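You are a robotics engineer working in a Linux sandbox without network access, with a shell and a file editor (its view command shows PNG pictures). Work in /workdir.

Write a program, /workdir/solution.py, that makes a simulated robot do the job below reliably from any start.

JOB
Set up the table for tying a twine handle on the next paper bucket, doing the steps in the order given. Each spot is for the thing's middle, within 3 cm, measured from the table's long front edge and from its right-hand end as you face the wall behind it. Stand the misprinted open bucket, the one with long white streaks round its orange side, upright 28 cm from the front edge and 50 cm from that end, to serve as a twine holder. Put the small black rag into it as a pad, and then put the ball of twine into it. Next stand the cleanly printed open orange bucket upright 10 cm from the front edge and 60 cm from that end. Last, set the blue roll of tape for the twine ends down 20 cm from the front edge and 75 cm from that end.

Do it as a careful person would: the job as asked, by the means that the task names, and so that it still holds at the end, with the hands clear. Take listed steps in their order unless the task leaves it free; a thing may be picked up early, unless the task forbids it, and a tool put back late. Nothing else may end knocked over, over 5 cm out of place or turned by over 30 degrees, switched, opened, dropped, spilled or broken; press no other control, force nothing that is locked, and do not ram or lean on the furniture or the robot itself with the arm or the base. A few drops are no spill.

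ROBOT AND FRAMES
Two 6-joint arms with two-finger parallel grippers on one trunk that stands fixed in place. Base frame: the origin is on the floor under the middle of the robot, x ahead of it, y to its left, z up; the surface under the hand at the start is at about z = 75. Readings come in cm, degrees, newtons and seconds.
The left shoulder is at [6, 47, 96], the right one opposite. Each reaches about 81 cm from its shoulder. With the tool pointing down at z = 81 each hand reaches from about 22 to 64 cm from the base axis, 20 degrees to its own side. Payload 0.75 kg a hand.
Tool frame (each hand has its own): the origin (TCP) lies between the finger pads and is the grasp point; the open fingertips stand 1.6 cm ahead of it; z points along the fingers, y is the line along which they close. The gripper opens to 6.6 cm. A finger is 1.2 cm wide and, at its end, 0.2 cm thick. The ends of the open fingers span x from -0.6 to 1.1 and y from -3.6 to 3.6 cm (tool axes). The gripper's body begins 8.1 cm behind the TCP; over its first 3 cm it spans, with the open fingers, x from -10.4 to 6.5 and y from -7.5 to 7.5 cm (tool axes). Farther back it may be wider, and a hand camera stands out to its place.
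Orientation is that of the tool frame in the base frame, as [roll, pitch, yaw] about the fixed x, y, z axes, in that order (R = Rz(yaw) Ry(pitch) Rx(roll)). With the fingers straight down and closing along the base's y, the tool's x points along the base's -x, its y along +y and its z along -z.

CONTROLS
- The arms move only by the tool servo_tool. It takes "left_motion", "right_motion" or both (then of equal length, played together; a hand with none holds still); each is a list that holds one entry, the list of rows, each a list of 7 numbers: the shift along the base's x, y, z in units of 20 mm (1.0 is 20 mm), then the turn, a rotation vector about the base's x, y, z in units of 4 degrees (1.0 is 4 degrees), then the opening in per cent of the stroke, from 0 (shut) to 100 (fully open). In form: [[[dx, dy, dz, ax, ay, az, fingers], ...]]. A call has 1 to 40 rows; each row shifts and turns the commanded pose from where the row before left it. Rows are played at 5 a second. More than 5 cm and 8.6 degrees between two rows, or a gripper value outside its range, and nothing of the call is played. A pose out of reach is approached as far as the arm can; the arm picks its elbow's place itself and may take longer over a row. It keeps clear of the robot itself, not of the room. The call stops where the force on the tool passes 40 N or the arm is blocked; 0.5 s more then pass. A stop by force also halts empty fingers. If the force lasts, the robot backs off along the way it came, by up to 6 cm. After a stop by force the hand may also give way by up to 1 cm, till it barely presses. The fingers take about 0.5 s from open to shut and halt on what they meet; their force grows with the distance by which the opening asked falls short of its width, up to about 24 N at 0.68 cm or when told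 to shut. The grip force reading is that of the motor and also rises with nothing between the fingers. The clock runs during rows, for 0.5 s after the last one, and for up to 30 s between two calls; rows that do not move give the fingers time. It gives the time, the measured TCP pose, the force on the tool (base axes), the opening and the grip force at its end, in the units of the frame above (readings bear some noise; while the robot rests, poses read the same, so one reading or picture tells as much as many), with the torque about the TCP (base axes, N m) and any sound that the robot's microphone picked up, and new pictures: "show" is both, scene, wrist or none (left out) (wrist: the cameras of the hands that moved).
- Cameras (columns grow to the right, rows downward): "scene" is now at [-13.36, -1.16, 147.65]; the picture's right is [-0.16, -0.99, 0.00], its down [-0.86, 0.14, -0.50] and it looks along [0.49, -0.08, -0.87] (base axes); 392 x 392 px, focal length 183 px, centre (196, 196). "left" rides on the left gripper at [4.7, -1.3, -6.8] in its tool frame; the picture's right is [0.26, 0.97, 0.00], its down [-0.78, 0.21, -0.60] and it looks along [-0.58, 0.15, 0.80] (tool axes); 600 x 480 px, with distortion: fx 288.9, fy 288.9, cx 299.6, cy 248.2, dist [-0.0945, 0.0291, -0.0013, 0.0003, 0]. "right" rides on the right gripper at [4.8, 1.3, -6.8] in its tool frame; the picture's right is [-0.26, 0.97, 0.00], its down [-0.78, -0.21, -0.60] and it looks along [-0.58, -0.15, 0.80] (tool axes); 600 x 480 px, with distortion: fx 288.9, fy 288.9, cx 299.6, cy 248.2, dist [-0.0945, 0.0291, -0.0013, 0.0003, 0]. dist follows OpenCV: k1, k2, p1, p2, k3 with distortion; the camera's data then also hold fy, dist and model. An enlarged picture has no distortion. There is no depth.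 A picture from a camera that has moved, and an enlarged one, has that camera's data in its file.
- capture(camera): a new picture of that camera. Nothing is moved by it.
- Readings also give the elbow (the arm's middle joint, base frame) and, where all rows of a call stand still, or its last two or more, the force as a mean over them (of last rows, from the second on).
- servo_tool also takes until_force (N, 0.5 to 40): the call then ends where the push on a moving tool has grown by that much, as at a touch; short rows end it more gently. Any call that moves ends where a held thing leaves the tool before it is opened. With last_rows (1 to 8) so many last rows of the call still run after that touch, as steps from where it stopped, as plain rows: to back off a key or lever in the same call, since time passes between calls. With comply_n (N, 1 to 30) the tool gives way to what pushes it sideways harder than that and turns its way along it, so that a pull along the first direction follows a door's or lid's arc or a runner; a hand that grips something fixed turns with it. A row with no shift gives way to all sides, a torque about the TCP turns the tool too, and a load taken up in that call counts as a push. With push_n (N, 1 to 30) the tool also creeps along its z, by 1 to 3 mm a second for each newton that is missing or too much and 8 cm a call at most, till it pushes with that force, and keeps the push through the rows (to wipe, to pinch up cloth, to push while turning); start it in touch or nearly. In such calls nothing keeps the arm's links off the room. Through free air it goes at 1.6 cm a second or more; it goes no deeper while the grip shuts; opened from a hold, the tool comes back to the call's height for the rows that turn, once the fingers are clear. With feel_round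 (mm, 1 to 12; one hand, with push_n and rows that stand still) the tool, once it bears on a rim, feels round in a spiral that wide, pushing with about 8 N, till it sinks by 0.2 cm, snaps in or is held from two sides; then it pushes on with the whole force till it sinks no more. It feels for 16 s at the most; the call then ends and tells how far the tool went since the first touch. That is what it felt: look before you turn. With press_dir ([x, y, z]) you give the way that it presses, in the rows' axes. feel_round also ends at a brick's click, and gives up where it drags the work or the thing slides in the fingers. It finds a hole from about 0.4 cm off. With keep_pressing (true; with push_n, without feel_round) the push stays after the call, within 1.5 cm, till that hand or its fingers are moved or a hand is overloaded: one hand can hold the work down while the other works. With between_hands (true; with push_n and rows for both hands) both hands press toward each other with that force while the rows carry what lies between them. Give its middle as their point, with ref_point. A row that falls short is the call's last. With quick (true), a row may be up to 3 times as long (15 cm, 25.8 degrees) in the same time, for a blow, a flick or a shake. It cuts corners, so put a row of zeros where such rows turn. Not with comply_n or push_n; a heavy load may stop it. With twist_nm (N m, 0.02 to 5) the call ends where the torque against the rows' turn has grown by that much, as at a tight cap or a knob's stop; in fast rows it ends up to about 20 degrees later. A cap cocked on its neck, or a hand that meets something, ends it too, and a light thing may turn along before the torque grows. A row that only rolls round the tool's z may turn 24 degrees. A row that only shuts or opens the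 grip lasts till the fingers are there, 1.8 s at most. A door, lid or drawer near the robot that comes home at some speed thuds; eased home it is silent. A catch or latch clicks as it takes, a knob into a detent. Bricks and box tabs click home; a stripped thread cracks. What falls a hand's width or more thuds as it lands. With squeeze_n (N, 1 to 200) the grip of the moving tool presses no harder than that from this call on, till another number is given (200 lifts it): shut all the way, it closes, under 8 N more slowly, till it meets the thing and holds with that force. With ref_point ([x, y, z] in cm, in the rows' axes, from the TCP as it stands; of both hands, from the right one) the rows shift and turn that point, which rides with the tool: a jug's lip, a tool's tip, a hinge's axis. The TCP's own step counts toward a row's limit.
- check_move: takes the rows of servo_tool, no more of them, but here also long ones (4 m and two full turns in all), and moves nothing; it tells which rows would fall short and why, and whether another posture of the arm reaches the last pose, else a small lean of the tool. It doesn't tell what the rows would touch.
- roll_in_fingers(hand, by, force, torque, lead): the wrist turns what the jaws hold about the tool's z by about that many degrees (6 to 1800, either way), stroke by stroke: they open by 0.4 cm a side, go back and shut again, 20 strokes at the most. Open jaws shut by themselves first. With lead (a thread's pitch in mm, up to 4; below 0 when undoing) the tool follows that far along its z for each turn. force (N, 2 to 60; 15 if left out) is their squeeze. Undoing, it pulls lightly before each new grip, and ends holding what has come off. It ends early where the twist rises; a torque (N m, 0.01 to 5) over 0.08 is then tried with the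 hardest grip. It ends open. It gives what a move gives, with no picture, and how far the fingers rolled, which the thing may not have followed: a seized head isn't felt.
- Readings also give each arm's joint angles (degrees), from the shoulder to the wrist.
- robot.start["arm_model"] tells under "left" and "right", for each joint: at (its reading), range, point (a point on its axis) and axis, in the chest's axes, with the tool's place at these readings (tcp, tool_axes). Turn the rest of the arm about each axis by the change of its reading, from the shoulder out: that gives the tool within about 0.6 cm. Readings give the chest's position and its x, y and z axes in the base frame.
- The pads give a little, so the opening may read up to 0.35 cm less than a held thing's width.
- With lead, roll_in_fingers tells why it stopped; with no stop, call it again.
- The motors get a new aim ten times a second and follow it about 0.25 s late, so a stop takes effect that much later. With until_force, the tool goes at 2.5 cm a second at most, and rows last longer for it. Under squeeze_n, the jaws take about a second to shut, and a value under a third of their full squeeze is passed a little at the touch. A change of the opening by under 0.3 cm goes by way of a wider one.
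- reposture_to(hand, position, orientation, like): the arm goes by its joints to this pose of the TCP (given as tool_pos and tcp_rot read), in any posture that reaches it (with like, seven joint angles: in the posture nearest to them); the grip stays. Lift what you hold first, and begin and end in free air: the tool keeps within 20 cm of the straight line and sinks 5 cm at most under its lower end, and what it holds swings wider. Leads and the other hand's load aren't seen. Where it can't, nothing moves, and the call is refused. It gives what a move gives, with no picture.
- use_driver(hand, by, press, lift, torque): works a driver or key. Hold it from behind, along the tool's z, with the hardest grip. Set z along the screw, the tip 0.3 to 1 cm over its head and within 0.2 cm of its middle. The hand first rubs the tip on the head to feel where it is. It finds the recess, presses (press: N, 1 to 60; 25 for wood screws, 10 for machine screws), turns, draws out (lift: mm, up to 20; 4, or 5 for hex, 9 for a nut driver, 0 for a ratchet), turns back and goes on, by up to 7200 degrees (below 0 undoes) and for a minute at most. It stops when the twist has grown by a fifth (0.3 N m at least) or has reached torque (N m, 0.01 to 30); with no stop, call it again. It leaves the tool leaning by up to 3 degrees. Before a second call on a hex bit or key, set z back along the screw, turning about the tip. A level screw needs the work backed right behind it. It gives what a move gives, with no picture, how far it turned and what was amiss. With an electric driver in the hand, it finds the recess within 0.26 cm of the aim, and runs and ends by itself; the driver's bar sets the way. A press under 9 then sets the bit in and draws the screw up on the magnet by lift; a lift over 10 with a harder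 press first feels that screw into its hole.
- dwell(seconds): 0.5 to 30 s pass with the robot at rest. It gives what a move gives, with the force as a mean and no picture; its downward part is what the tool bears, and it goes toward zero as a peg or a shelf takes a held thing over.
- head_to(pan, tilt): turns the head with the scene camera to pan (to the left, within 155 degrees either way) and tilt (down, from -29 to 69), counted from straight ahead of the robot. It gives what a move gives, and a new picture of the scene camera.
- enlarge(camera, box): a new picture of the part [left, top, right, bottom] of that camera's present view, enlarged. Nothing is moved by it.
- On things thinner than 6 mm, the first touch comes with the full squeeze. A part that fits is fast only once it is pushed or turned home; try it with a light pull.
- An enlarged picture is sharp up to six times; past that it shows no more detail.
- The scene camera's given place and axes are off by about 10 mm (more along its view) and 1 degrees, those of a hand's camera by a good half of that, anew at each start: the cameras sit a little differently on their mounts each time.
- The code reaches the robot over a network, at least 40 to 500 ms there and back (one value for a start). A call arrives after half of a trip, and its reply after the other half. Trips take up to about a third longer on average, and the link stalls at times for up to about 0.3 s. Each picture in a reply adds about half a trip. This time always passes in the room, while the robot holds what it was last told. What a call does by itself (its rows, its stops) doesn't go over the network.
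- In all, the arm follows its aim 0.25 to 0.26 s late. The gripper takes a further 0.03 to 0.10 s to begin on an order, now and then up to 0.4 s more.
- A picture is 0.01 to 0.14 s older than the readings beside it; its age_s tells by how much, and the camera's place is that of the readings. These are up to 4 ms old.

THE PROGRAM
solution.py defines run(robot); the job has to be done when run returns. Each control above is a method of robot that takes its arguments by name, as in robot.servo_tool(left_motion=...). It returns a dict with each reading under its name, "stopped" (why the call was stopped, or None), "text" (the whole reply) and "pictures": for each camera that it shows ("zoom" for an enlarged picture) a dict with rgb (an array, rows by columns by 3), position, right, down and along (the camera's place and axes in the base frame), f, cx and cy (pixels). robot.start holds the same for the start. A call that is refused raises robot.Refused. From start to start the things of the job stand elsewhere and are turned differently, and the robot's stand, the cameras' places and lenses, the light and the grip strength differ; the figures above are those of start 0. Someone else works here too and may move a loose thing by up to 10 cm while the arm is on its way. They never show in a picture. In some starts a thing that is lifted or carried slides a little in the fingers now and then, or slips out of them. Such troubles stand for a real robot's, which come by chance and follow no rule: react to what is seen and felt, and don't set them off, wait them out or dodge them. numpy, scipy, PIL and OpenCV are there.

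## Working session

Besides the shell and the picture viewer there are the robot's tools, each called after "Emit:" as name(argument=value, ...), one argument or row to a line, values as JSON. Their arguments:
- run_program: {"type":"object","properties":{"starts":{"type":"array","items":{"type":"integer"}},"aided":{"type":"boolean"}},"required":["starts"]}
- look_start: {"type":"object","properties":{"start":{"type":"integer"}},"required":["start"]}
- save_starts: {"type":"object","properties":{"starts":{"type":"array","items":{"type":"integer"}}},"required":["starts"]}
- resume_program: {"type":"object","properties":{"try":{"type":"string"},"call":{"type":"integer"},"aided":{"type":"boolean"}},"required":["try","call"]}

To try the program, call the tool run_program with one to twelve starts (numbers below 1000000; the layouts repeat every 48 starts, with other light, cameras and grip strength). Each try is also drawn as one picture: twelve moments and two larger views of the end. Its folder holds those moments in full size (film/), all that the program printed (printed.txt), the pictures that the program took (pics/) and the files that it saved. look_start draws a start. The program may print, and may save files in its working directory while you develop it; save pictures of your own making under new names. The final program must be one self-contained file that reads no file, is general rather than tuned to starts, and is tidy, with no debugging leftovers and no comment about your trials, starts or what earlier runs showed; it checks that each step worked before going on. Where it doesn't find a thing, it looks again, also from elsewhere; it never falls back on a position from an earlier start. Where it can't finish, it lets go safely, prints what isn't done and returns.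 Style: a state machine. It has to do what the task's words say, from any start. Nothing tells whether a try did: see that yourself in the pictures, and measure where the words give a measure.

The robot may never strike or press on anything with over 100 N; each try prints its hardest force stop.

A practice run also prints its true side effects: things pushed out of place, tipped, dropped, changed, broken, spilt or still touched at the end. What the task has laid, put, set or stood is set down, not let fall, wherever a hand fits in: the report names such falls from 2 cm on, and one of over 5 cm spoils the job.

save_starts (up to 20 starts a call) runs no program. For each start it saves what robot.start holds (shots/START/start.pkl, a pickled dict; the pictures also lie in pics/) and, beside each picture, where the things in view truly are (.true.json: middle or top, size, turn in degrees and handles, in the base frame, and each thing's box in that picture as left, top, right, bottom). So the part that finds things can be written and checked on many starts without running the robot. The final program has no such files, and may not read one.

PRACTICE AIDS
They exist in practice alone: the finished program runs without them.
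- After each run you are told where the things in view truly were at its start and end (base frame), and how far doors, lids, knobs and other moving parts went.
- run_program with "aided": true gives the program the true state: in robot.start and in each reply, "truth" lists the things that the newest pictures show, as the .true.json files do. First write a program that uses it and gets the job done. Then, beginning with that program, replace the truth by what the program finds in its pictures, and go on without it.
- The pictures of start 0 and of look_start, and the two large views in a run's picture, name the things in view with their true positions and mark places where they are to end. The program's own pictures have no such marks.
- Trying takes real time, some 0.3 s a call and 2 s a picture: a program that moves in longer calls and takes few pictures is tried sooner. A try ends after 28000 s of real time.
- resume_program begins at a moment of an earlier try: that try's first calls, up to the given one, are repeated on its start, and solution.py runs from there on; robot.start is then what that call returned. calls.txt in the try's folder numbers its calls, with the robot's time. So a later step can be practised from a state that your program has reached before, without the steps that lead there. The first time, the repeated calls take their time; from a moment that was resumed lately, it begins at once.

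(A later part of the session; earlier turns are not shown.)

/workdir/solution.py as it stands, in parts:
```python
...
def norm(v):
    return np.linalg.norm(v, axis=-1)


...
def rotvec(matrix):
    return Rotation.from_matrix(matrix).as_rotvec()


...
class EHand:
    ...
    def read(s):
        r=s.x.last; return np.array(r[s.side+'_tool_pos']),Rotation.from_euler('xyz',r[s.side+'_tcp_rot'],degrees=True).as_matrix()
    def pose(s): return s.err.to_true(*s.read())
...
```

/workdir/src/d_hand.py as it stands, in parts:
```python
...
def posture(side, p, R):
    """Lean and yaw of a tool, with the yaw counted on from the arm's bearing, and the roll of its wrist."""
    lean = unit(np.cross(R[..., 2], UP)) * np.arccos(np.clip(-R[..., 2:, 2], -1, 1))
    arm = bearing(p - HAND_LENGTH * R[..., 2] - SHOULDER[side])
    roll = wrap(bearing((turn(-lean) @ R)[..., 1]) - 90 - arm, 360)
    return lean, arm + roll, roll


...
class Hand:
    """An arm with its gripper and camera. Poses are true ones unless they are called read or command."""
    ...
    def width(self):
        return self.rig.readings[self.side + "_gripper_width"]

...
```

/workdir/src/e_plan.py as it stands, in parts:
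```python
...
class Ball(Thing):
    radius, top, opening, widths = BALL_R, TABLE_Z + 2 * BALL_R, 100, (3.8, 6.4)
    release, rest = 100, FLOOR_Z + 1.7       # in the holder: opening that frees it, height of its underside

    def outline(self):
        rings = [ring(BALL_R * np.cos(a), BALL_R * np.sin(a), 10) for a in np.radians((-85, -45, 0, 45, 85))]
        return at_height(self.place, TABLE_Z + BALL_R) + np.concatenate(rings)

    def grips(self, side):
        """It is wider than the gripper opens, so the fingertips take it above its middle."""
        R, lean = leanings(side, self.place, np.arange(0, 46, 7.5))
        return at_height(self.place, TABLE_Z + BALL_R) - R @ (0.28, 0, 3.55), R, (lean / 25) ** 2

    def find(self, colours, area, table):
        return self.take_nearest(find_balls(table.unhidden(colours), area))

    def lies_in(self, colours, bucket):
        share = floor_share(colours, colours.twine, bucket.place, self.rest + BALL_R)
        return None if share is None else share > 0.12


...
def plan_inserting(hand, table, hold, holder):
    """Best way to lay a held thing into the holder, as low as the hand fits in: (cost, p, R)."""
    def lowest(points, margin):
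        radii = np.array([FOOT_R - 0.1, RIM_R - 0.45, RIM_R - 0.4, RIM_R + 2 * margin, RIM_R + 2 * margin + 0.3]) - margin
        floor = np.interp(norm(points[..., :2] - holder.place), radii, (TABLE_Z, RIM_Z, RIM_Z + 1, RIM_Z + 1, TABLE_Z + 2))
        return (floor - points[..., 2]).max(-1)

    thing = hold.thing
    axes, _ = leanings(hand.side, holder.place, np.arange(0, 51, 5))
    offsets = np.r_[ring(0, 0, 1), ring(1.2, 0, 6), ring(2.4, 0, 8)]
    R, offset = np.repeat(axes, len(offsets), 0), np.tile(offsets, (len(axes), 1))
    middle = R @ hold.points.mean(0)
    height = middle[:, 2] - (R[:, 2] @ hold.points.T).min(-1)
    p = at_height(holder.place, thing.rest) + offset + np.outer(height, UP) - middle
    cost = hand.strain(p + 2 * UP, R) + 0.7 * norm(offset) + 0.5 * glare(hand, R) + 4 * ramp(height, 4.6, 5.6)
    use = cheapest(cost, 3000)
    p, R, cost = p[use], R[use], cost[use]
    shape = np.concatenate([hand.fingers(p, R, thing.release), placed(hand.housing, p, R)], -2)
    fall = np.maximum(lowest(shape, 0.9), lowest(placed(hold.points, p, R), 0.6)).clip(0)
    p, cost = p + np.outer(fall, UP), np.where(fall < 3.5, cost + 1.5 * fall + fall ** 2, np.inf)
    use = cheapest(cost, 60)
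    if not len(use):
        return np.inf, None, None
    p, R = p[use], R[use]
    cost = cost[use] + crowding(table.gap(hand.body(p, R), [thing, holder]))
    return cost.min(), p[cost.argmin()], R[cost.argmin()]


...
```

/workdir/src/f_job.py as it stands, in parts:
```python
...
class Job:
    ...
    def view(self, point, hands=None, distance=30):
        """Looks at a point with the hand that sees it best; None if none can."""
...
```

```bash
        self.travel(hand, p, R)
        return hand.look()

    def views_of_table(self):
        """Hand pictures of the work area, from one place after another."""
        for spot in ((30, 65), (30, 40), (12, 60), (30, 85), (42, 25), (48, 55), (12, 30), (12, 85)):
            colours = self.view(at_height(self.table.corner + spot, TABLE_Z), distance=38)
            if colours:
                yield colours

    def find_near(self, thing, colours, reach=13):
        return bool(colours) and thing.find(colours, (thing.place - reach, thing.place + reach), self.table)

    def offset(self, thing):
        return norm(thing.place - self.table.goal(thing))

    def withdraw(self):
        """Opens the hand and backs it out of whatever is round its fingers."""
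        hand, inside = self.hand, self.hold and self.target is None
        hand.grip(self.thing.release if inside else max(self.thing.opening, hand.opening))
        self.hold, hand.load = None, np.zeros((0, 3))
        p, R = hand.pose()
        clear = at_height(p, RIM_Z + 7) if inside else p + self.thing.distances[0] * unit(UP - R[:, 2])
        hand.follow(hand.eased(*hand.between((p, R), (clear, R))), 1.5)
        hand.settle(clear, 1.5)

    # The states.

    def survey(self):
        """Finds the true poses of the cameras and the corner of the table that the spots are measured from."""
        buckets = []
        for hand in self.hands:
            colours = None if hand.cloths else hand.look(self.rig.robot.start["pictures"][hand.side], buckets)
            for point in ((48, 0.5 * PARK[hand.side][1]), (42, 0), (55, 0.7 * PARK[hand.side][1])):
                colours = colours or self.view(at_height(point, TABLE_Z), [hand], distance=42)
            if not colours:
                raise Setback(f"the {hand.side} camera does not make out the tablecloth")
            buckets += find_buckets(colours, ((20, -35), (65, 40)))
            if hand.side == "right":
                self.table.corner = find_corner(colours)
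        for point, yaw in (((33, -24, 108), -70), ((30, -15, 110), -30), ((38, -30, 108), -100)):
            if self.table.corner is None:
                self.travel(self.hands[0], np.array(point, float), tool_axes(np.zeros(3), np.array(yaw)))
                self.table.corner = find_corner(self.hands[0].look())
        if self.table.corner is None:
            raise Setback("the corner of the table does not show")
        self.park(*self.hands)
        area = corners(self.table.work_area(), TABLE_Z)
        if not any(self.head.aim(pan, tilt, area, buckets) for pan, tilt in ((5, 50), (-5, 56), (12, 44))):
            raise Setback("the scene camera does not make out the tablecloth")
        beside = self.table.corner + (5, 90), self.table.corner + (32, 122)
        self.table.stacks = find_stack(self.head.look(corners(beside, (TABLE_Z, TABLE_Z + 30))), beside)[:1]
        return self.identify

    def identify(self):
        """Finds the two open buckets and tells them apart by the streaks."""
        area = self.table.work_area()
        self.park(*self.hands)
        overview = self.head.look(corners(area, TABLE_Z))
        places, views = find_buckets(overview, area), self.views_of_table()
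        while len(places) < 2:
            colours = next(views, None)
            if colours is None:
                raise Setback("two open buckets do not show")
            places += [new for new in find_buckets(colours, area) if all(norm(new - old) > RIM_R for old in places)]
        pair = self.holder, self.clean
        self.holder.place, self.clean.place = places[:2]
        self.park(*self.hands)
        scores = [[self.streaks(bucket, self.head.look(bucket.outline()))] for bucket in pair]
        for turned in (0, 50, -50):
            known = [[score for score in found if score is not None] for found in scores]
            if all(known) and abs(np.mean(known[0]) - np.mean(known[1])) > 0.2:
                break
            for bucket, found in zip(pair, scores):
                found.append(self.streaks(bucket, self.view(at_height(bucket.place, TABLE_Z) + 17 * heading(turned))))
        known = [[score for score in found if score is not None] for found in scores]
        if not all(known):
            raise Setback("the sides of the buckets do not show")
        if np.mean(known[0]) < np.mean(known[1]):
            self.holder.place, self.clean.place = self.clean.place, self.holder.place
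        for thing in self.table.things[1:]:
            thing.find(overview, area, self.table)
        heap = find_heap(self.table.unhidden(overview), area)
        self.table.heap = heap[self.table.gap(at_height(heap, TABLE_Z)[:, None]) > 3]
        self.thing = self.holder
        return self.reach

    def streaks(self, bucket, colours):
        if colours is None:
            return None
        away = norm(bucket.place - colours.view.C[:2])
        nearer = [other.outline() for other in self.table.buckets() if norm(other.place - colours.view.C[:2]) < away]
        return streakiness(colours.behind(nearer), bucket.place)

    def choose(self):
        """Looks over the table with the hands clear, and takes up the first step that does not hold."""
        self.park(*self.hands)
        area = self.table.work_area()
        overview = self.head.look(corners(area, TABLE_Z))
        for thing in sorted(self.table.things, key=lambda thing: not isinstance(thing, Bucket)):
            if thing.spot is None and thing.done:
                continue
            seen = thing.find(overview, area, self.table)
            if thing.done and seen and self.offset(thing) > STILL_GOOD:
                print(f"The {thing.name} is no longer on its spot.")
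                thing.done = False
        self.thing = next((thing for thing in self.table.things if not thing.done), None)
        if self.thing is None:
            print("The table is set up.")
            return None
        return self.search if self.thing.place is None else self.reach

    def search(self):
        """Looks for a lost thing: in the holder if it belongs there, then all over the table."""
        thing = self.thing
        if thing.spot is None and thing.tries and self.in_holder(thing):
            return self.choose
        for colours in self.views_of_table():
            if thing.find(colours, self.table.work_area(), self.table):
                return self.reach
        raise Setback(f"the {thing.name} is nowhere to be seen")

    def reach(self):
        """Brings a hand close over the thing, looking from two distances whether it is still there."""
        thing = self.thing
        thing.tries += 1
        if thing.tries > MOST_TRIES:
            return self.give_up
        hand, number, self.target = plan_step(self.hands, self.table, thing)
        self.use(hand)
        hand.opening = thing.opening
        for distance in thing.distances:
            p, R = (part[number] for part in grips_of(hand, thing)[:2])
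            planned = thing.place
            if distance == thing.distances[0]:
                self.travel(hand, p - distance * R[:, 2], R)
            else:
                hand.follow(hand.eased(*hand.between(hand.pose(), (p - distance * R[:, 2], R))), 1.5)
            if not self.find_near(thing, hand.look()):
                return self.check
            if thing.spot is not None and self.offset(thing) < GOOD:
                return self.check
            if norm(thing.place - planned) > 1.5:
                print(f"The {thing.name} is {norm(thing.place - planned):.0f} cm from where it was seen.")
                return self.reach
        self.grip = [part[number] for part in grips_of(hand, thing)[:2]]
        return self.take

    def take(self):
        """Closes the fingers on the thing and lifts it off the table."""
        thing, hand, (p, R) = self.thing, self.hand, self.grip
        trouble = hand.lower(p - 0.8 * R[:, 2], R, 14)
        if trouble:
            raise Setback(f"the hand did not get down to the {thing.name}: {trouble}")
        hand.settle(p - 0.8 * R[:, 2], 0.35)
        if hand.settle(p, 0.25) > 0.9:
            raise Setback(f"the hand did not get down to the {thing.name}")
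        if isinstance(thing, Bucket) and rim_share(hand.look(), at_height(thing.place, RIM_Z - 0.15)) < 0.3:
            raise Setback(f"the wall of the {thing.name} is not between the fingers")
        hand.grip(0)
        if not thing.widths[0] < hand.width() < thing.widths[1]:
            raise Setback(f"the fingers missed the {thing.name}")
        self.hold = Hold(thing, *hand.pose())
        hand.load = np.zeros((0, 3)) if thing.level else self.hold.points
        self.lift(2.5)
        return self.carry

    def lift(self, height):
        p, R = self.hand.pose()
        self.hand.follow(self.hand.between((p, R), (at_height(p, self.hold.p[2] + height + 1), R)), 1.0)
        self.hand.settle(at_height(p, self.hold.p[2] + height), 1.0)
        self.confirm_hold()

    def still_holds(self):
        thing, hand = self.thing, self.hand
        if not thing.widths[0] < hand.width() < thing.widths[1]:
            return False
        if isinstance(thing, Bucket):
            colours = hand.look()
            rim = placed(self.hold.points[-24:], *hand.pose()).mean(0)
            return max(rim_share(colours, rim - slid * UP) for slid in (0.15, 0.6, 1.1)) > 0.3
        return True

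    def confirm_hold(self):
        if not self.still_holds():
            raise Setback(f"the {self.thing.name} is not in the fingers")

    def carry(self):
        """Takes the thing to over its place."""
        thing, hand = self.thing, self.hand
        cost, p, R = plan_putting(hand, self.table, self.hold, self.target)
        if not np.isfinite(cost):
            raise Setback(f"there is no way to put the {thing.name} down there")
        if thing.level:
            path = plan_level_carry(hand, self.table, self.hold, p, R)
            if path[0][0, 2] > hand.pose()[0][2] + 2:
                self.lift(path[0][0, 2] - self.hold.p[2])
            hand.follow(path, 1.5)
        elif self.target is not None:
            self.travel(hand, p + 4 * UP, R)
            hand.look()
        else:
            over = RIM_Z + 3.5 - placed(hand.load, p, R)[:, 2].min()
            self.travel(hand, p + over * UP, R)
            planned = self.holder.place
            if not (self.find_near(self.holder, hand.look())
                    or self.find_near(self.holder, self.view(at_height(planned, RIM_Z), [hand]))):
                raise Setback("the holder does not show")
            if self.offset(self.holder) > STILL_GOOD:
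                self.holder.done = False
                raise Setback("the holder is no longer on its spot")
            p = p + at_height(self.holder.place - planned, 0)
            if norm(p + over * UP - hand.pose()[0]) > 2:
                self.travel(hand, p + over * UP, R)
        self.confirm_hold()
        self.grip = p, R
        return self.put

    def put(self):
        """Sets the thing down and takes the hand away."""
        thing, hand, (p, R) = self.thing, self.hand, self.grip
        if hand.pose()[0][2] > p[2] + 4:
            trouble = hand.lower(p + 3 * UP, R, 22)
            if trouble:
                raise Setback(f"the {thing.name} did not get down: {trouble}")
        hand.settle(at_height(p, min(hand.pose()[0][2], p[2] + 3) - 0.7), 0.9)
        trouble = hand.lower(p - 0.4 * UP * (self.target is not None), R, 9)
        if trouble and hand.pose()[0][2] > p[2] + 2.2:
            raise Setback(f"the {thing.name} did not get down: {trouble}")
        thing.place = self.target
        self.withdraw()
        return self.check

    def in_holder(self, thing):
        for distance in (28, 34, 24):
            colours = self.view(at_height(self.holder.place, FLOOR_Z + 2), distance=distance)
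            inside = thing.lies_in(colours, self.holder) if self.find_near(self.holder, colours) else None
            if inside:
                thing.place, thing.done = None, True
                print(f"The {thing.name} is in the holder.")
            if inside is not None:
                return inside
        return False

    def check(self):
        """Finds out where the thing is now, and whether that is its place."""
        thing = self.thing
        if thing.place is None:
            self.in_holder(thing)
        elif not (self.find_near(thing, self.hand.look())
                  or self.find_near(thing, self.view(at_height(thing.place, thing.top - 2)))):
            thing.place = None
        elif thing.spot is not None and self.offset(thing) < (GOOD if thing.tries < 4 else STILL_GOOD):
            thing.done = True
            print(f"The {thing.name} stands {self.offset(thing):.1f} cm from its spot.")
        return self.choose

    def recover(self):
        """After a setback: sets down what is still held, frees the hand and starts the step anew."""
        if self.setbacks > 2 * MOST_TRIES:
            return self.give_up
        if self.thing is None:
            return self.survey if self.head.correction is None else self.identify
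        if self.hold and self.still_holds():
            self.thing.tries += 1
            if self.thing.tries > MOST_TRIES:
                return self.give_up
            here = placed(self.hold.points, *self.hand.pose()).mean(0)[:2]
            if self.thing.tries % 2 == 0 or not self.holder.done and self.thing.spot is None:
                self.target = free_places(self.table, self.thing, lambda places: norm(places - here), 1)[0]
            return self.carry
        if self.hold:
            self.thing.place = placed(self.hold.points, *self.hand.pose()).mean(0)[:2]
        self.withdraw()
        return self.check

    def give_up(self):
        """Sets down what is held where the hand is, and takes the hands away."""
        if self.hold:
            p, R = self.hand.pose()
            self.hand.lower(at_height(p, self.hold.p[2]), R, 20)
            self.withdraw()
        self.park(*self.hands)


def run(robot):
    Job(robot).run()
EOF
cat > dev/lib.py <<'EOF'
import sys,pickle,time,glob,json
sys.path.insert(0,'/workdir/dev')
for f in sorted(glob.glob('/workdir/src/*.py')): exec(compile(open(f).read(),f,'exec'))
from mont import mont
from common import truth0
np.set_printoptions(precision=2,suppress=True,linewidth=170)
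class FakeRobot:
    class Refused(Exception): pass
    def __init__(s,i): s.start=pickle.load(open(f'/workdir/shots/{i}/start.pkl','rb'))
def fake_job(i):
    j=Job(FakeRobot(i)); T=truth0(i); t=j.table
    c=T['work table']['centre']; t.corner=np.array([c[0]-36.3,c[1]-119.6])
    for h in j.hands: h.look(j.rig.robot.start['pictures'][h.side])
    for th,n in zip(t.things,('misprinted bucket','rag','ball of twine','blank bucket','masking tape')): th.place=np.array(T[n]['centre'][:2])
    t.things[1].axis=np.array([-.25,.968,0]); t.stacks=[t.corner+[16.9,106.1]]
    g=table_grid((8,35),(4,40),3).reshape(-1,3)[:,:2]; t.heap=t.corner+g[(((g-[21,21])/[13,17])**2).sum(1)<1]
    return j
EOF
cat > dev/p1.py <<'EOF'
exec(open('/workdir/dev/lib.py').read())
def desc(h,p,R):
    lean,yaw,roll=posture(h.side,p,R); rp,rR=h.error.to_read(p,R)
    return f"p{p.round(1)} lean{np.degrees(norm(lean)):.0f} yaw{yaw:.0f} roll{roll:.0f} str{norm(rp-20*rR[:,2]-SHOULDER[h.side]):.1f}"
for i in map(int,sys.argv[1:]):
    j=fake_job(i); t=j.table; print('start',i,t.corner)
    for th in t.things:
        while True:
            t0=time.time()
            try: h,n,place=plan_step(j.hands,t,th)
            except Setback as e: print('  ',e); break
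            t1=time.time()-t0
            p,R=(a[n] for a in grips_of(h,th)[:2]); hold=Hold(th,p,R); c,p2,R2=plan_putting(h,t,hold,place)
            pts=placed(hold.points,p2,R2)
            print(f"  {th.name[:5]} {h.side[0]} c{plan_move(h,t,th,place)[0]:.1f} {desc(h,p,R)} ytilt{np.degrees(np.arcsin(R[2,1])):.0f} -> c{c:.1f} {desc(h,p2,R2)}", (f"fall{pts[:,2].min()-th.rest:.1f} off{norm(pts.mean(0)[:2]-j.holder.place):.1f} midz{pts[:,2].mean():.1f}" if place is None else ''),f'{t1:.1f}s')
            final=place is None or th.spot is not None and norm(place-t.goal(th))<.1
            th.place=place
            if final: break
EOF
python3 dev/p1.py 0 2 4 3 12
```

```text
start 0 [ 20.1 -53.2]
  mispr r c0.0 p[24.8 -9.2 87.4] lean6 yaw-30 roll-94 str41.8 ytilt6 -> c0.0 p[ 44.  -10.4  87.4] lean6 yaw-30 roll-73 str52.0  1.4s
  rag r c5.3 p[ 60.8 -31.   77. ] lean35 yaw-88 roll-93 str53.3 ytilt6 -> c4.4 p[48.9 -3.7 84. ] lean15 yaw15 roll-30 str56.2 fall0.6 off1.2 midz81.3 5.6s
  ball  l c0.5 p[53.2 13.  82.2] lean15 yaw-75 roll-39 str53.5 ytilt9 -> c0.0 p[26.1 -2.9 82.2] lean15 yaw-75 roll-4 str50.0  6.7s
  ball  r c7.9 p[26.7 -3.4 82.3] lean8 yaw0 roll-67 str46.7 ytilt3 -> c7.8 p[47.7 -3.7 86.4] lean15 yaw45 roll-1 str55.7 fall1.9 off0.0 midz82.9 7.9s
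  clean l c0.0 p[30.6 26.1 87.4] lean6 yaw-15 roll22 str33.8 ytilt-6 -> c0.0 p[32.2 14.8 87.4] lean6 yaw-15 roll34 str42.2  1.1s
  tape l c0.8 p[50.  31.6 77. ] lean3 yaw-90 roll-70 str45.9 ytilt3 -> c0.7 p[37.8 25.9 77. ] lean3 yaw-150 roll-117 str37.5  1.1s
start 2 [ 20.1 -48.2]
  mispr l c0.1 p[24.8  7.1 87.4] lean6 yaw-135 roll-69 str43.3 ytilt6 -> c0.1 p[42.2  7.7 87.4] lean6 yaw-135 roll-88 str52.3  2.1s
  rag r c15.3 p[ 60.8 -26.   77. ] lean35 yaw-88 roll-98 str54.2 ytilt6 -> c14.2 p[49.2  2.  86.3] lean25 yaw15 roll-33 str57.6 fall2.6 off0.0 midz83.4 6.9s
  ball  l c8.0 p[51.1 18.1 82.3] lean8 yaw-60 roll-29 str51.7 ytilt-2 -> c7.9 p[48.6  2.5 86.3] lean20 yaw-60 roll-14 str55.2 fall1.9 off1.2 midz82.8 8.3s
  clean l c0.0 p[26.7 29.7 87.4] lean6 yaw-135 roll-96 str27.1 ytilt6 -> c0.0 p[24.2 17.7 87.4] lean6 yaw-135 roll-76 str34.1  0.7s
  tape l c0.7 p[48.9 37.6 77. ] lean3 yaw-120 roll-108 str42.8 ytilt3 -> c0.7 p[37.8 30.9 77. ] lean3 yaw-150 roll-124 str34.5  0.9s
start 4 [ 20.1 -58.2]
  mispr r c0.0 p[ 24.8 -14.2  87.4] lean6 yaw-30 roll-90 str36.7 ytilt6 -> c0.0 p[ 44.  -15.4  87.4] lean6 yaw-30 roll-69 str48.2  2.0s
  rag r c1.9 p[ 60.9 -35.9  77.1] lean34 yaw-78 roll-78 str54.6 ytilt7 -> c1.0 p[49.5 -7.3 83.1] lean10 yaw30 roll-12 str55.1 fall-0.0 off0.0 midz80.5 0.8s
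  ball  l c2.7 p[51.4  9.  82.1] lean15 yaw0 roll36 str56.5 ytilt-15 -> c0.2 p[26.8 -5.3 82.1] lean15 yaw10 roll78 str52.3  8.2s
  ball  r c1.1 p[27.  -6.4 82.2] lean0 yaw-45 roll-108 str45.3 ytilt0 -> c1.1 p[48.1 -8.3 84.6] lean5 yaw30 roll-13 str55.4 fall0.0 off0.0 midz81.0 1.6s
  clean l c0.0 p[27.2 17.4 87.4] lean6 yaw-120 roll-64 str37.4 ytilt6 -> c0.0 p[22.9  6.  87.4] lean6 yaw-120 roll-51 str45.2  0.5s
  tape l c1.0 p[50.9 23.7 77. ] lean3 yaw-75 roll-47 str50.7 ytilt3 -> c1.0 p[38.1 21.1 77. ] lean3 yaw-155 roll-117 str41.3  0.3s
start 3 [ 25.1 -58.2]
  mispr r c0.1 p[ 29.8 -14.2  87.4] lean6 yaw-30 roll-84 str40.0 ytilt6 -> c0.1 p[ 49.  -15.4  87.4] lean6 yaw-30 roll-65 str52.6  1.5s
  rag r c7.4 p[ 65.6 -36.   77.4] lean39 yaw-91 roll-90 str55.2 ytilt13 -> c4.5 p[53.3 -8.4 84.2] lean15 yaw-15 roll-54 str56.3 fall0.7 off1.2 midz81.4 4.9s
  ball  l c1.7 p[56.7  9.7 81.9] lean30 yaw-90 roll-54 str52.9 ytilt24 -> c0.0 p[30.3 -5.4 81.9] lean30 yaw-90 roll-19 str49.3  9.7s
  ball  r c8.5 p[31.6 -6.3 82.3] lean8 yaw0 roll-60 str46.3 ytilt2 -> c8.4 p[53.  -7.8 86.4] lean20 yaw30 roll-10 str55.0 fall2.0 off1.2 midz82.9 6.0s
  clean l c0.0 p[26.1 17.4 87.4] lean6 yaw-120 roll-63 str35.6 ytilt6 -> c0.0 p[27.9  6.  87.4] lean6 yaw-120 roll-57 str46.1  0.8s
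  tape l c0.8 p[49.8 23.8 77. ] lean3 yaw-90 roll-62 str48.4 ytilt3 -> c0.8 p[42.8 20.9 77. ] lean3 yaw-150 roll-115 str43.9  0.7s
start 12 [ 25.1 -48.2]
  mispr l c1.3 p[26.9  5.5 87.4] lean21 yaw-106 roll-47 str40.8 ytilt6 -> c0.3 p[45.1  3.9 87.4] lean21 yaw-106 roll-63 str53.5  2.0s
  rag r c23.5 p[ 65.6 -26.   77.4] lean39 yaw-91 roll-100 str56.3 ytilt13 -> c20.1 p[52.2  1.5 87.4] lean30 yaw45 roll-1 str58.1 fall2.8 off1.2 midz84.3 4.9s
  ball  l c12.0 p[56.4 20.8 82.2] lean15 yaw-15 roll12 str51.5 ytilt-3 -> c11.6 p[52.4  2.5 86.8] lean20 yaw-45 roll-1 str57.7 fall2.3 off0.0 midz83.3 6.0s
  clean l c0.0 p[41.2 31.1 87.4] lean6 yaw-45 roll-23 str40.4 ytilt-6 -> c0.0 p[41.  17.7 87.4] lean6 yaw-45 roll-7 str46.6  0.5s
  tape l c0.9 p[56.  30.1 77. ] lean3 yaw-30 roll-10 str52.1 ytilt3 -> c0.9 p[48.7 23.8 77. ] lean3 yaw50 roll79 str49.1  1.1s
```

```bash
cd /workdir; sed -i 's/    release, rest = 100, FLOOR_Z + 1.7 /    release, rest = 90, FLOOR_Z + 1.9  /; s/lowest(shape, 0.9), lowest(placed(hold.points, p, R), 0.6)/lowest(shape, 0.6), lowest(placed(hold.points, p, R), 0.6)/' src/e_plan.py
cat > dev/tail.py <<'EOF'


# ======== development logging ========
import pickle, time
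_F = open('dev.txt', 'w'); _T = {}; _N = [0]; _LOOKS = []
_NAME = {'misprinted bucket': 'misprinted bucket', 'clean bucket': 'blank bucket', 'rag': 'rag', 'ball of twine': 'ball of twine', 'tape': 'masking tape'}
np.set_printoptions(precision=2, suppress=True, linewidth=200)
def _log(*a): print(_N[0], *a, file=_F, flush=True)
def _note(r):
    for t in (r.get('truth') or [])[::-1]: _T[t['name']] = dict(t, at=_N[0])
def _tr(n):
    t = _T.get(_NAME.get(n, n))
    return None if t is None else {k: t[k] for k in ('at', 'centre', 'tilt', 'corners') if k in t}
def _wrap(cls, name, after):
    f = getattr(cls, name)
    def g(self, *a, **k):
        r = f(self, *a, **k); after(self, r, *a, **k); return r
    setattr(cls, name, g)
def _call(self, r, name, **k):
    _N[0] += 1; _note(r)
    extra = [l for l in r['text'].split('\n') if not l.startswith(('left_', 'right_', 'time', 'chest', 'head', 'left joints', 'right joints'))]
    if name == 'servo_tool' and extra: _log('   TEXT', extra)
_wrap(Rig, 'call', _call)
def _play(self, r, commands, speed, rest=1, **k):
    d = self.rig.readings; s = self.side; p, R = self.pose(); lean, yaw, roll = posture(s, p, R)
    _log(f'  {s[0]} p{p} ln{np.degrees(norm(lean)):.0f} yw{yaw:.0f} lag{self.read()[0]-self.command[0]} F{d[s+"_force"]} w{self.width()} t{d["time_s"]}', k or '', r or '')
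_wrap(Hand, 'play', _play)
_look = Hand.look
def _hlook(self, *a, **k):
    p, R = self.pose(); n = len(self.cloths); r = _look(self, *a, **k); q, S = self.pose()
    _log(f'  look {self.side[0]}', f'innov{q-p} {np.degrees(rotvec(S@R.T))}' if len(self.cloths) > n else 'NO CLOTH')
    if r is not None: _LOOKS.append(dict(n=_N[0], cam=self.side, R=r.view.R, C=r.view.C, cloth=np.median(self.cloths, 0), pose=(q, S), width=self.width(), load=self.load, truth=dict(_T), fit=len(self.cloths) > n))
    return r
Hand.look = _hlook
_wrap(Head, 'look', lambda self, r, *a: _LOOKS.append(dict(n=_N[0], cam='zoom', R=r.view.R, C=r.view.C, cloth=self.cloth, truth=dict(_T))))
for _c in (Bucket, Ball, Tape, Rag):
    def _found(self, r, colours, area, table):
        t = _tr(self.name)
        _log(f'   find {self.name}:', r, self.place, getattr(self, 'axis', ''), '' if t is None or self.place is None else f'err{self.place - t["centre"][:2]} at{t["at"]} z{t["centre"][2]} tilt{t.get("tilt")}')
    _wrap(_c, 'find', _found)
for _f in ('rim_share', 'floor_share', 'streakiness', 'find_corner', 'find_stack'):
    def _mk(name, f):
        def g(*a, **k):
            r = f(*a, **k); _log('   ', name, r); return r
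        return g
    globals()[_f] = _mk(_f, globals()[_f])
_ps = plan_step
def plan_step(hands, table, thing):
    t0 = time.process_time(); r = _ps(hands, table, thing); _log('   plan', thing.name, r[0].side, r[1], r[2], f'{time.process_time()-t0:.1f}s'); return r
_pp = Job.withdraw
def _withdraw(self):
    _log('   before release', _tr(self.thing.name)); _pp(self)
Job.withdraw = _withdraw
for _s in ('survey', 'identify', 'choose', 'search', 'reach', 'take', 'carry', 'put', 'check', 'recover', 'give_up'):
    def _mk(name, f):
        def g(self):
            _log('STATE', name, self.thing and self.thing.name, self.thing and _tr(self.thing.name) or '')
            try: return f(self)
            except Setback as e: _log('SETBACK', e); raise
        return g
    setattr(Job, _s, _mk(_s, getattr(Job, _s)))
def run(robot):
    _note(robot.start); j = Job(robot)
    try: j.run()
    finally:
        _log('END', j.table.corner, j.table.stacks, len(j.table.heap)); pickle.dump((_LOOKS, j.table.corner, j.table.heap), open('looks.pkl', 'wb'))
EOF
cat > dev/build.sh <<'EOF'
#!/bin/bash
cd /workdir
if [ "$1" = final ]; then cat src/*.py > solution.py; else cat src/*.py dev/tail.py > solution.py; fi
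python3 -c "import ast;ast.parse(open('solution.py').read())"; wc -l solution.py
EOF
chmod +x dev/build.sh; dev/build.sh; python3 dev/p1.py 0 2 4 3 12 | grep -v "mispr\|clean\|tape"
```

```text
1587 solution.py
start 0 [ 20.1 -53.2]
  rag r c5.3 p[ 60.8 -31.   77. ] lean35 yaw-88 roll-93 str53.3 ytilt6 -> c4.4 p[48.9 -3.7 84. ] lean15 yaw15 roll-30 str56.2 fall0.6 off1.2 midz81.3 4.7s
  ball  l c0.5 p[53.2 13.  82.2] lean15 yaw-75 roll-39 str53.5 ytilt9 -> c0.0 p[26.1 -2.9 82.2] lean15 yaw-75 roll-4 str50.0  5.4s
  ball  r c3.0 p[26.7 -3.4 82.3] lean8 yaw0 roll-67 str46.7 ytilt3 -> c2.9 p[47.7 -3.7 85.4] lean15 yaw45 roll-1 str55.5 fall0.7 off0.0 midz81.9 2.0s
start 2 [ 20.1 -48.2]
  rag r c10.7 p[ 60.8 -26.   77. ] lean35 yaw-88 roll-98 str54.2 ytilt6 -> c9.6 p[49.2  2.  85.5] lean25 yaw15 roll-33 str57.4 fall1.8 off0.0 midz82.6 5.4s
  ball  l c3.4 p[51.1 18.1 82.3] lean8 yaw-60 roll-29 str51.7 ytilt-2 -> c3.2 p[47.7  2.3 85.5] lean15 yaw-45 roll2 str56.3 fall0.8 off0.0 midz82.0 1.2s
start 4 [ 20.1 -58.2]
  rag r c1.9 p[ 60.9 -35.9  77.1] lean34 yaw-78 roll-78 str54.6 ytilt7 -> c1.0 p[49.5 -7.3 83.1] lean10 yaw30 roll-12 str55.1 fall-0.0 off0.0 midz80.5 0.7s
  ball  l c2.7 p[51.4  9.  82.1] lean15 yaw0 roll36 str56.5 ytilt-15 -> c0.2 p[26.8 -5.3 82.1] lean15 yaw10 roll78 str52.3  6.0s
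  ball  r c0.4 p[27.  -6.4 82.2] lean0 yaw-45 roll-108 str45.3 ytilt0 -> c0.4 p[47.9 -8.5 84.7] lean10 yaw30 roll-13 str53.4 fall0.0 off0.0 midz81.2 1.5s
start 3 [ 25.1 -58.2]
  rag r c7.4 p[ 65.6 -36.   77.4] lean39 yaw-91 roll-90 str55.2 ytilt13 -> c4.5 p[53.3 -8.4 84.2] lean15 yaw-15 roll-54 str56.3 fall0.7 off1.2 midz81.4 4.5s
  ball  l c1.7 p[56.7  9.7 81.9] lean30 yaw-90 roll-54 str52.9 ytilt24 -> c0.0 p[30.3 -5.4 81.9] lean30 yaw-90 roll-19 str49.3  7.5s
  ball  r c3.6 p[31.6 -6.3 82.3] lean8 yaw0 roll-60 str46.3 ytilt2 -> c3.5 p[52.6 -8.6 85.6] lean15 yaw45 roll5 str55.8 fall0.9 off0.0 midz82.1 1.8s
start 12 [ 25.1 -48.2]
  rag r c21.1 p[ 65.6 -26.   77.4] lean39 yaw-91 roll-100 str56.3 ytilt13 -> c17.6 p[52.2  1.5 87.1] lean30 yaw45 roll-1 str58.1 fall2.4 off1.2 midz84.0 5.1s
  ball  l c10.8 p[56.4 20.8 82.2] lean15 yaw-15 roll12 str51.5 ytilt-3 -> c10.5 p[52.4  2.5 86.8] lean20 yaw-45 roll-1 str57.7 fall2.1 off0.0 midz83.3 5.8s
```

Emit:
run_program(
  starts=[0],
  aided=true,
)

```text
start 0: the program ran to its end; ended at 333 s after 144 calls; force stops 0; side effects: none; picture: runs/011_start0/film.png
truly, at the start (base frame, cm): misprinted bucket middle [29.0, -2.0, 82.2], turned -90.0 degrees; work table middle [56.4, 66.4, 37.5], turned -90.0 degrees; rag middle [60.3, -28.0, 76.3], its own corners [[58.6, -23.7, 76.4], [61.0, -33.3, 76.4], [60.5, -32.7, 75.3], [58.1, -23.0, 75.3]], 33% lying open; ball of twine middle [53.9, 12.7, 78.6], turned 126.0 degrees; blank bucket middle [28.5, 18.1, 82.2], turned 7.0 degrees; masking tape middle [54.7, 31.6, 76.2], turned 104.0 degrees; finished bucket middle [37.0, 52.9, 96.1], turned 60.0 degrees; finished bucket middle [37.0, 52.9, 95.2], turned 50.0 degrees; finished bucket middle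 [37.0, 52.9, 94.3], turned 70.0 degrees; finished bucket middle [37.0, 52.9, 93.5], turned 40.0 degrees; finished bucket middle [37.0, 52.9, 92.6], turned 80.0 degrees; finished bucket middle [37.0, 52.9, 91.7], turned 60.0 degrees; finished bucket middle [37.0, 52.9, 90.8], turned 30.0 degrees; twine length middle [35.1, -16.6, 75.1]; finished bucket middle [37.0, 52.9, 90.0], turned 70.0 degrees; finished bucket middle [37.0, 52.9, 89.1], turned 50.0 degrees
truly, at the end (base frame, cm): misprinted bucket middle [48.4, -3.1, 82.2], turned -90.0 degrees; work table middle [56.4, 66.4, 37.5], turned -90.0 degrees; rag middle [60.3, -28.0, 76.3], its own corners [[58.6, -23.7, 76.4], [61.0, -33.3, 76.4], [60.5, -32.7, 75.3], [58.1, -23.0, 75.3]], 33% lying open; ball of twine middle [53.9, 12.7, 78.6], turned 126.0 degrees; blank bucket middle [28.5, 18.1, 82.2], turned 7.0 degrees; masking tape middle [54.7, 31.6, 76.2], turned 104.0 degrees; finished bucket middle [37.0, 52.9, 96.1], turned 60.0 degrees; finished bucket middle [37.0, 52.9, 95.2], turned 50.0 degrees; finished bucket middle [37.0, 52.9, 94.3], turned 70.0 degrees; finished bucket middle [37.0, 52.9, 93.5], turned 40.0 degrees; finished bucket middle [37.0, 52.9, 92.6], turned 80.0 degrees; finished bucket middle [37.0, 52.9, 91.7], turned 60.0 degrees; finished bucket middle [37.0, 52.9, 90.8], turned 30.0 degrees; finished bucket middle [37.0, 52.9, 90.0], turned 70.0 degrees; finished bucket middle [37.0, 52.9, 89.1], turned 50.0 degrees; finished bucket middle [37.0, 52.9, 88.2], turned 90.0 degrees
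Setback: the misprinted bucket is not in the fingers.
The misprinted bucket stands 0.1 cm from its spot.
Setback: the hand did not get down to the rag: stopped in row 3 (right hand): the force on the tool changed by as much as was asked; the commanded pose now lies on the row's line, as far along as the tool got.
Setback: the hand did not get down to the rag: stopped in row 2 (right hand): the force on the tool changed by as much as was asked; the commanded pose now lies on the row's line, as far along as the tool got.
Setback: the hand did not get down to the rag: stopped in row 2 (right hand): the force on the tool changed by as much as was asked; the commanded pose now lies on the row's line, as far along as the tool got.
Setback: the hand did not get down to the rag: stopped in row 2 (right hand): the force on the tool changed by as much as was asked; the commanded pose now lies on the row's line, as far along as the tool got.
Setback: the hand did not get down to the rag: stopped in row 2 (right hand): the force on the tool changed by as much as was asked; the commanded pose now lies on the row's line, as far along as the tool got.
Setback: the hand did not get down to the rag: stopped in row 2 (right hand): the force on the tool changed by as much as was asked; the commanded pose now lies on the row's line, as far along as the tool got.
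Setback: the hand did not get down to the rag: stopped in row 2 (right hand): the force on the tool changed by as much as was asked; the commanded pose now lies on the row's line, as far along as the tool got.
Setback: the hand did not get down to the rag: stopped in row 2 (right hand): the force on the tool changed by as much as was asked; the commanded pose now lies on the row's line, as far along as the tool got.
Setback: the hand did not get down to the rag: stopped in row 2 (right hand): the force on the tool changed by as much as was asked; the commanded pose now lies on the row's line, as far along as the tool got.
Setback: the hand did not get down to the rag: stopped in row 2 (right hand): the force on the tool changed by as much as was asked; the commanded pose now lies on the row's line, as far along as the tool got.
Not done: the rag is not in its place.
Not done: the ball of twine is not in its place.
Not done: the clean bucket is not in its place.
Not done: the tape is not in its place.
```

```bash
cd /workdir; cut -c1-210 runs/011_start0/dev.txt | head -105
```

```text
0 STATE survey None 
0   look r innov[-0.    0.    0.15] [ 2.22  4.17 -3.91]
0     find_corner [ 20.7 -53. ]
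0   look l innov[ 0.2  -0.59 -0.07] [ 0.01 -3.28 -6.28]
1   r p[ 30.1  -38.02 108.3 ] ln1 yw-0 lag[ 0.09 -0.02  0.28] F[11.6, 4.6, 8.1] w6.59 t6.0  
2   l p[ 26.52  35.69 112.23] ln0 yw-0 lag[ 0.53 -0.3   0.23] F[9.9, -7.3, 6.5] w6.59 t8.3  
5     find_stack [array([38.3, 53.1])]
5 STATE identify None 
7     streakiness 0.3848395
8     streakiness 0.79543436
8    find rag: True [ 60.04 -28.01] [-0.31  0.95  0.  ] err[-0.26 -0.01] at8 z76.3 tiltNone
8    find ball of twine: True [54.2 12.8]  err[0.3 0.1] at8 z78.6 tilt0
8    find clean bucket: True [28.8 18.3]  err[0.3 0.2] at8 z82.2 tilt0
8    find tape: True [54.9 31.6]  err[0.2 0. ] at8 z76.2 tilt0
8 STATE reach misprinted bucket {'at': 8, 'centre': [29.0, -2.0, 82.2], 'tilt': 0}
8    plan misprinted bucket right 227 [48.7 -3. ] 1.5s
9   r p[ 24.37 -10.5  100.72] ln5 yw-30 lag[-0.02 -0.49  0.4 ] F[-5.4, -14.2, -5.0] w4.59 t17.6  
10   look r innov[-0.    0.02  0.11] [ 0.19  0.26 -0.21]
10    find misprinted bucket: True [29.3 -1.8]  err[0.3 0.2] at10 z82.2 tilt0
11   r p[24.8  -9.6  94.28] ln7 yw-30 lag[-0.04 -0.09  0.91] F[1.0, 3.6, 8.0] w4.59 t20.4  
12   look r innov[-0.1  -0.08 -0.06] [-0.    0.05 -0.05]
12    find misprinted bucket: True [29.4 -1.9]  err[0.4 0.1] at12 z82.2 tilt0
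12 STATE take misprinted bucket {'at': 12, 'centre': [29.0, -2.0, 82.2], 'tilt': 0}
13   r p[25.04 -9.33 88.59] ln7 yw-30 lag[-0.16 -0.16  0.91] F[1.1, 3.9, 7.4] w4.59 t24.3 {'until_force': 14} 
14   r p[25.12 -9.28 88.  ] ln7 yw-30 lag[-0.26 -0.28  0.72] F[-1.5, -2.2, 4.5] w4.59 t25.6  
15   r p[25.18 -9.23 87.34] ln6 yw-30 lag[-0.34 -0.42  0.66] F[-3.8, -6.6, 3.7] w4.59 t26.7  
16   look r innov[-0.15 -0.4  -0.08] [ 0.16 -0.14  0.39]
16     rim_share 0.9054559071858724
17   r p[25.07 -9.6  87.23] ln7 yw-30 lag[-0.3  -0.39  0.64] F[-2.1, -7.3, 3.8] w0.0 t29.0  
18   r p[ 24.72 -10.32  89.69] ln5 yw-29 lag[-0.32 -0.68 -1.02] F[-0.3, -1.4, -10.5] w0.0 t31.2  
19   look r NO CLOTH
19     rim_share 0.034197725
19     rim_share 0.03482855
19     rim_share 0.05341601371765137
19 SETBACK the misprinted bucket is not in the fingers
19 STATE recover misprinted bucket {'at': 19, 'centre': [28.4, -3.2, 84.4], 'tilt': 2}
20   look r NO CLOTH
20     rim_share 0.03015011
20     rim_share 0.071265616
20     rim_share 0.07755310535430908
20    before release {'at': 20, 'centre': [28.4, -3.2, 84.4], 'tilt': 2}
21   r p[ 24.72 -10.26  89.84] ln5 yw-29 lag[-0.32 -0.63 -0.87] F[2.4, 3.9, -6.0] w4.59 t33.7  
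22   r p[ 24.07 -10.86 101.92] ln4 yw-29 lag[-0.23 -0.14 -0.9 ] F[0.1, -0.6, -10.6] w4.59 t36.5  
22 STATE check misprinted bucket {'at': 22, 'centre': [28.4, -3.8, 82.2], 'tilt': 0}
23   look r innov[0.01 0.03 0.02] [ 0.07 -0.02  0.02]
23    find misprinted bucket: True [28.73 -3.47]  err[0.33 0.33] at23 z82.2 tilt0
23 STATE choose misprinted bucket {'at': 23, 'centre': [28.4, -3.8, 82.2], 'tilt': 0}
24   r p[ 29.85 -37.91 107.98] ln1 yw0 lag[-0.16  0.09 -0.04] F[0.3, 0.8, -10.2] w4.59 t40.3  
25    find misprinted bucket: True [28.6 -3.5]  err[0.2 0.3] at25 z82.2 tilt0
25    find clean bucket: True [28.8 18.3]  err[0.3 0.2] at25 z82.2 tilt0
25    find rag: True [ 60.04 -28.01] [-0.3   0.95  0.  ] err[-0.26 -0.01] at25 z76.3 tiltNone
25    find ball of twine: True [54.1 12.8]  err[0.2 0.1] at25 z78.6 tilt0
25    find tape: True [54.9 31.6]  err[0.2 0. ] at25 z76.2 tilt0
25 STATE reach misprinted bucket {'at': 25, 'centre': [28.4, -3.8, 82.2], 'tilt': 0}
25    plan misprinted bucket right 227 [48.7 -3. ] 1.8s
26   r p[ 23.59 -12.48 100.68] ln6 yw-30 lag[-0.19 -0.67  0.36] F[-6.2, -13.6, -4.4] w4.59 t46.6  
27   look r innov[0.06 0.07 0.04] [-0.06  0.07 -0.06]
27    find misprinted bucket: True [28.9 -3.6]  err[0.5 0.2] at27 z82.2 tilt0
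28   r p[ 24.29 -11.37  94.32] ln7 yw-30 lag[-0.17 -0.09  0.96] F[1.4, 1.9, 6.3] w4.59 t49.2  
29   look r innov[0.02 0.07 0.03] [ 0.02  0.09 -0.09]
29    find misprinted bucket: True [28.8 -3.7]  err[0.4 0.1] at29 z82.2 tilt0
29 STATE take misprinted bucket {'at': 29, 'centre': [28.4, -3.8, 82.2], 'tilt': 0}
30   r p[ 24.43 -11.13  88.7 ] ln7 yw-30 lag[-0.17 -0.2   1.01] F[0.7, 4.3, 5.5] w4.59 t53.2 {'until_force': 14} 
31   r p[ 24.52 -11.06  88.02] ln6 yw-30 lag[-0.26 -0.27  0.84] F[-2.1, -2.6, 4.9] w4.59 t54.4  
32   r p[ 24.68 -10.94  87.44] ln6 yw-30 lag[-0.24 -0.3   0.89] F[-0.4, 0.4, 5.2] w4.59 t55.5  
33   look r innov[-0.13 -0.18 -0.04] [ 0.07 -0.07  0.16]
33     rim_share 0.7131986618041992
34   r p[ 24.6  -11.12  87.35] ln7 yw-30 lag[-0.2  -0.3   0.84] F[0.5, 1.1, 6.3] w0.0 t57.7  
35   r p[ 24.27 -11.87  89.93] ln5 yw-30 lag[-0.29 -0.7  -0.9 ] F[0.1, -1.1, -11.5] w0.0 t60.0  
36   look r NO CLOTH
36     rim_share 0.7384559
36     rim_share 0.7323606
36     rim_share 0.9321822166442871
36 STATE carry misprinted bucket {'at': 36, 'centre': [28.0, -4.8, 84.5], 'tilt': 2}
37   r p[ 43.97 -10.69  89.99] ln7 yw-30 lag[-0.53 -0.27  0.14] F[-17.2, -16.0, -3.4] w0.0 t66.4  
38   look r NO CLOTH
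38     rim_share 0.7919754
38     rim_share 0.7901642
38     rim_share 0.89459497
38 STATE put misprinted bucket {'at': 38, 'centre': [47.7, -3.4, 84.9], 'tilt': 1}
39   r p[ 44.53 -10.47  89.32] ln7 yw-30 lag[-0.51 -0.31  0.17] F[-17.0, -15.4, -2.0] w0.0 t68.0  
40    TEXT ["stopped in row 3 (right hand): the force on the tool changed by as much as was asked; the commanded pose now lies on the row's line, as far along as the tool got"]
40   r p[ 44.45 -10.55  88.86] ln7 yw-30 lag[0. 0. 0.] F[-13.3, -12.6, -3.9] w0.0 t69.4 {'until_force': 9} stopped in row 3 (right hand): the force on the tool changed by as much as was asked; the commanded pos
40    before release {'at': 40, 'centre': [48.2, -3.3, 83.8], 'tilt': 0}
41   r p[ 44.55 -10.53  88.93] ln7 yw-30 lag[0.1  0.02 0.08] F[-7.0, -7.6, -3.8] w4.67 t71.2  
42   r p[ 44.37 -10.7  100.92] ln6 yw-29 lag[ 0.31  0.46 -0.98] F[-6.2, -5.1, -9.8] w4.67 t74.2  
42 STATE check misprinted bucket {'at': 42, 'centre': [48.4, -3.1, 82.2], 'tilt': 0}
43   look r innov[0.04 0.09 0.17] [0.23 0.27 0.  ]
43    find misprinted bucket: True [48.6 -2.9]  err[0.2 0.2] at43 z82.2 tilt0
43 STATE choose misprinted bucket {'at': 43, 'centre': [48.4, -3.1, 82.2], 'tilt': 0}
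44   r p[ 30.69 -37.51 108.93] ln1 yw0 lag[0.66 0.5  0.89] F[12.1, 6.2, 6.2] w4.67 t78.2  
45    find misprinted bucket: True [48.6 -2.9]  err[0.2 0.2] at45 z82.2 tilt0
45    find clean bucket: True [28.8 18.3]  err[0.3 0.2] at45 z82.2 tilt0
45    find rag: True [ 59.96 -27.96] [-0.32  0.95  0.  ] err[-0.34  0.04] at45 z76.3 tiltNone
45    find ball of twine: False [54.1 12.8]  err[0.2 0.1] at45 z78.6 tilt0
45    find tape: True [54.9 31.6]  err[0.2 0. ] at45 z76.2 tilt0
45 STATE reach rag {'at': 45, 'centre': [60.3, -28.0, 76.3], 'corners': [[63.9, -32.2, 75.7], [61.4, -22.8, 76.5], [56.2, -23.6, 75.9], [58.8, -33.8, 75.9]]}
45    plan rag right 801 None 5.7s
46   r p[ 60.09 -39.22  89.92] ln34 yw-84 lag[-0.01  0.26  0.64] F[-24.4, 1.6, -1.2] w6.56 t89.5  
47   look r innov[0.18 0.15 0.1 ] [ 0.48  0.25 -0.21]
47    find rag: True [ 60.18 -27.84] [-0.25  0.97  0.  ] err[-0.12  0.16] at47 z76.3 tiltNone
48   r p[ 60.39 -34.02  83.05] ln35 yw-88 lag[0.21 0.2  1.13] F[6.4, -0.4, 5.7] w6.56 t92.5  
49   look r innov[ 0.06 -0.03  0.05] [ 0.27  0.3  -0.16]
49    find rag: True [ 60.17 -28.13] [-0.37  0.93  0.  ] err[-0.13 -0.13] at49 z76.3 tiltNone
49 STATE take rag {'at': 49, 'centre': [60.3, -28.0, 76.3], 'corners': [[63.9, -32.2, 75.7], [61.4, -22.8, 76.5], [56.2, -23.6, 75.9], [58.8, -33.8, 75.9]]}
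```

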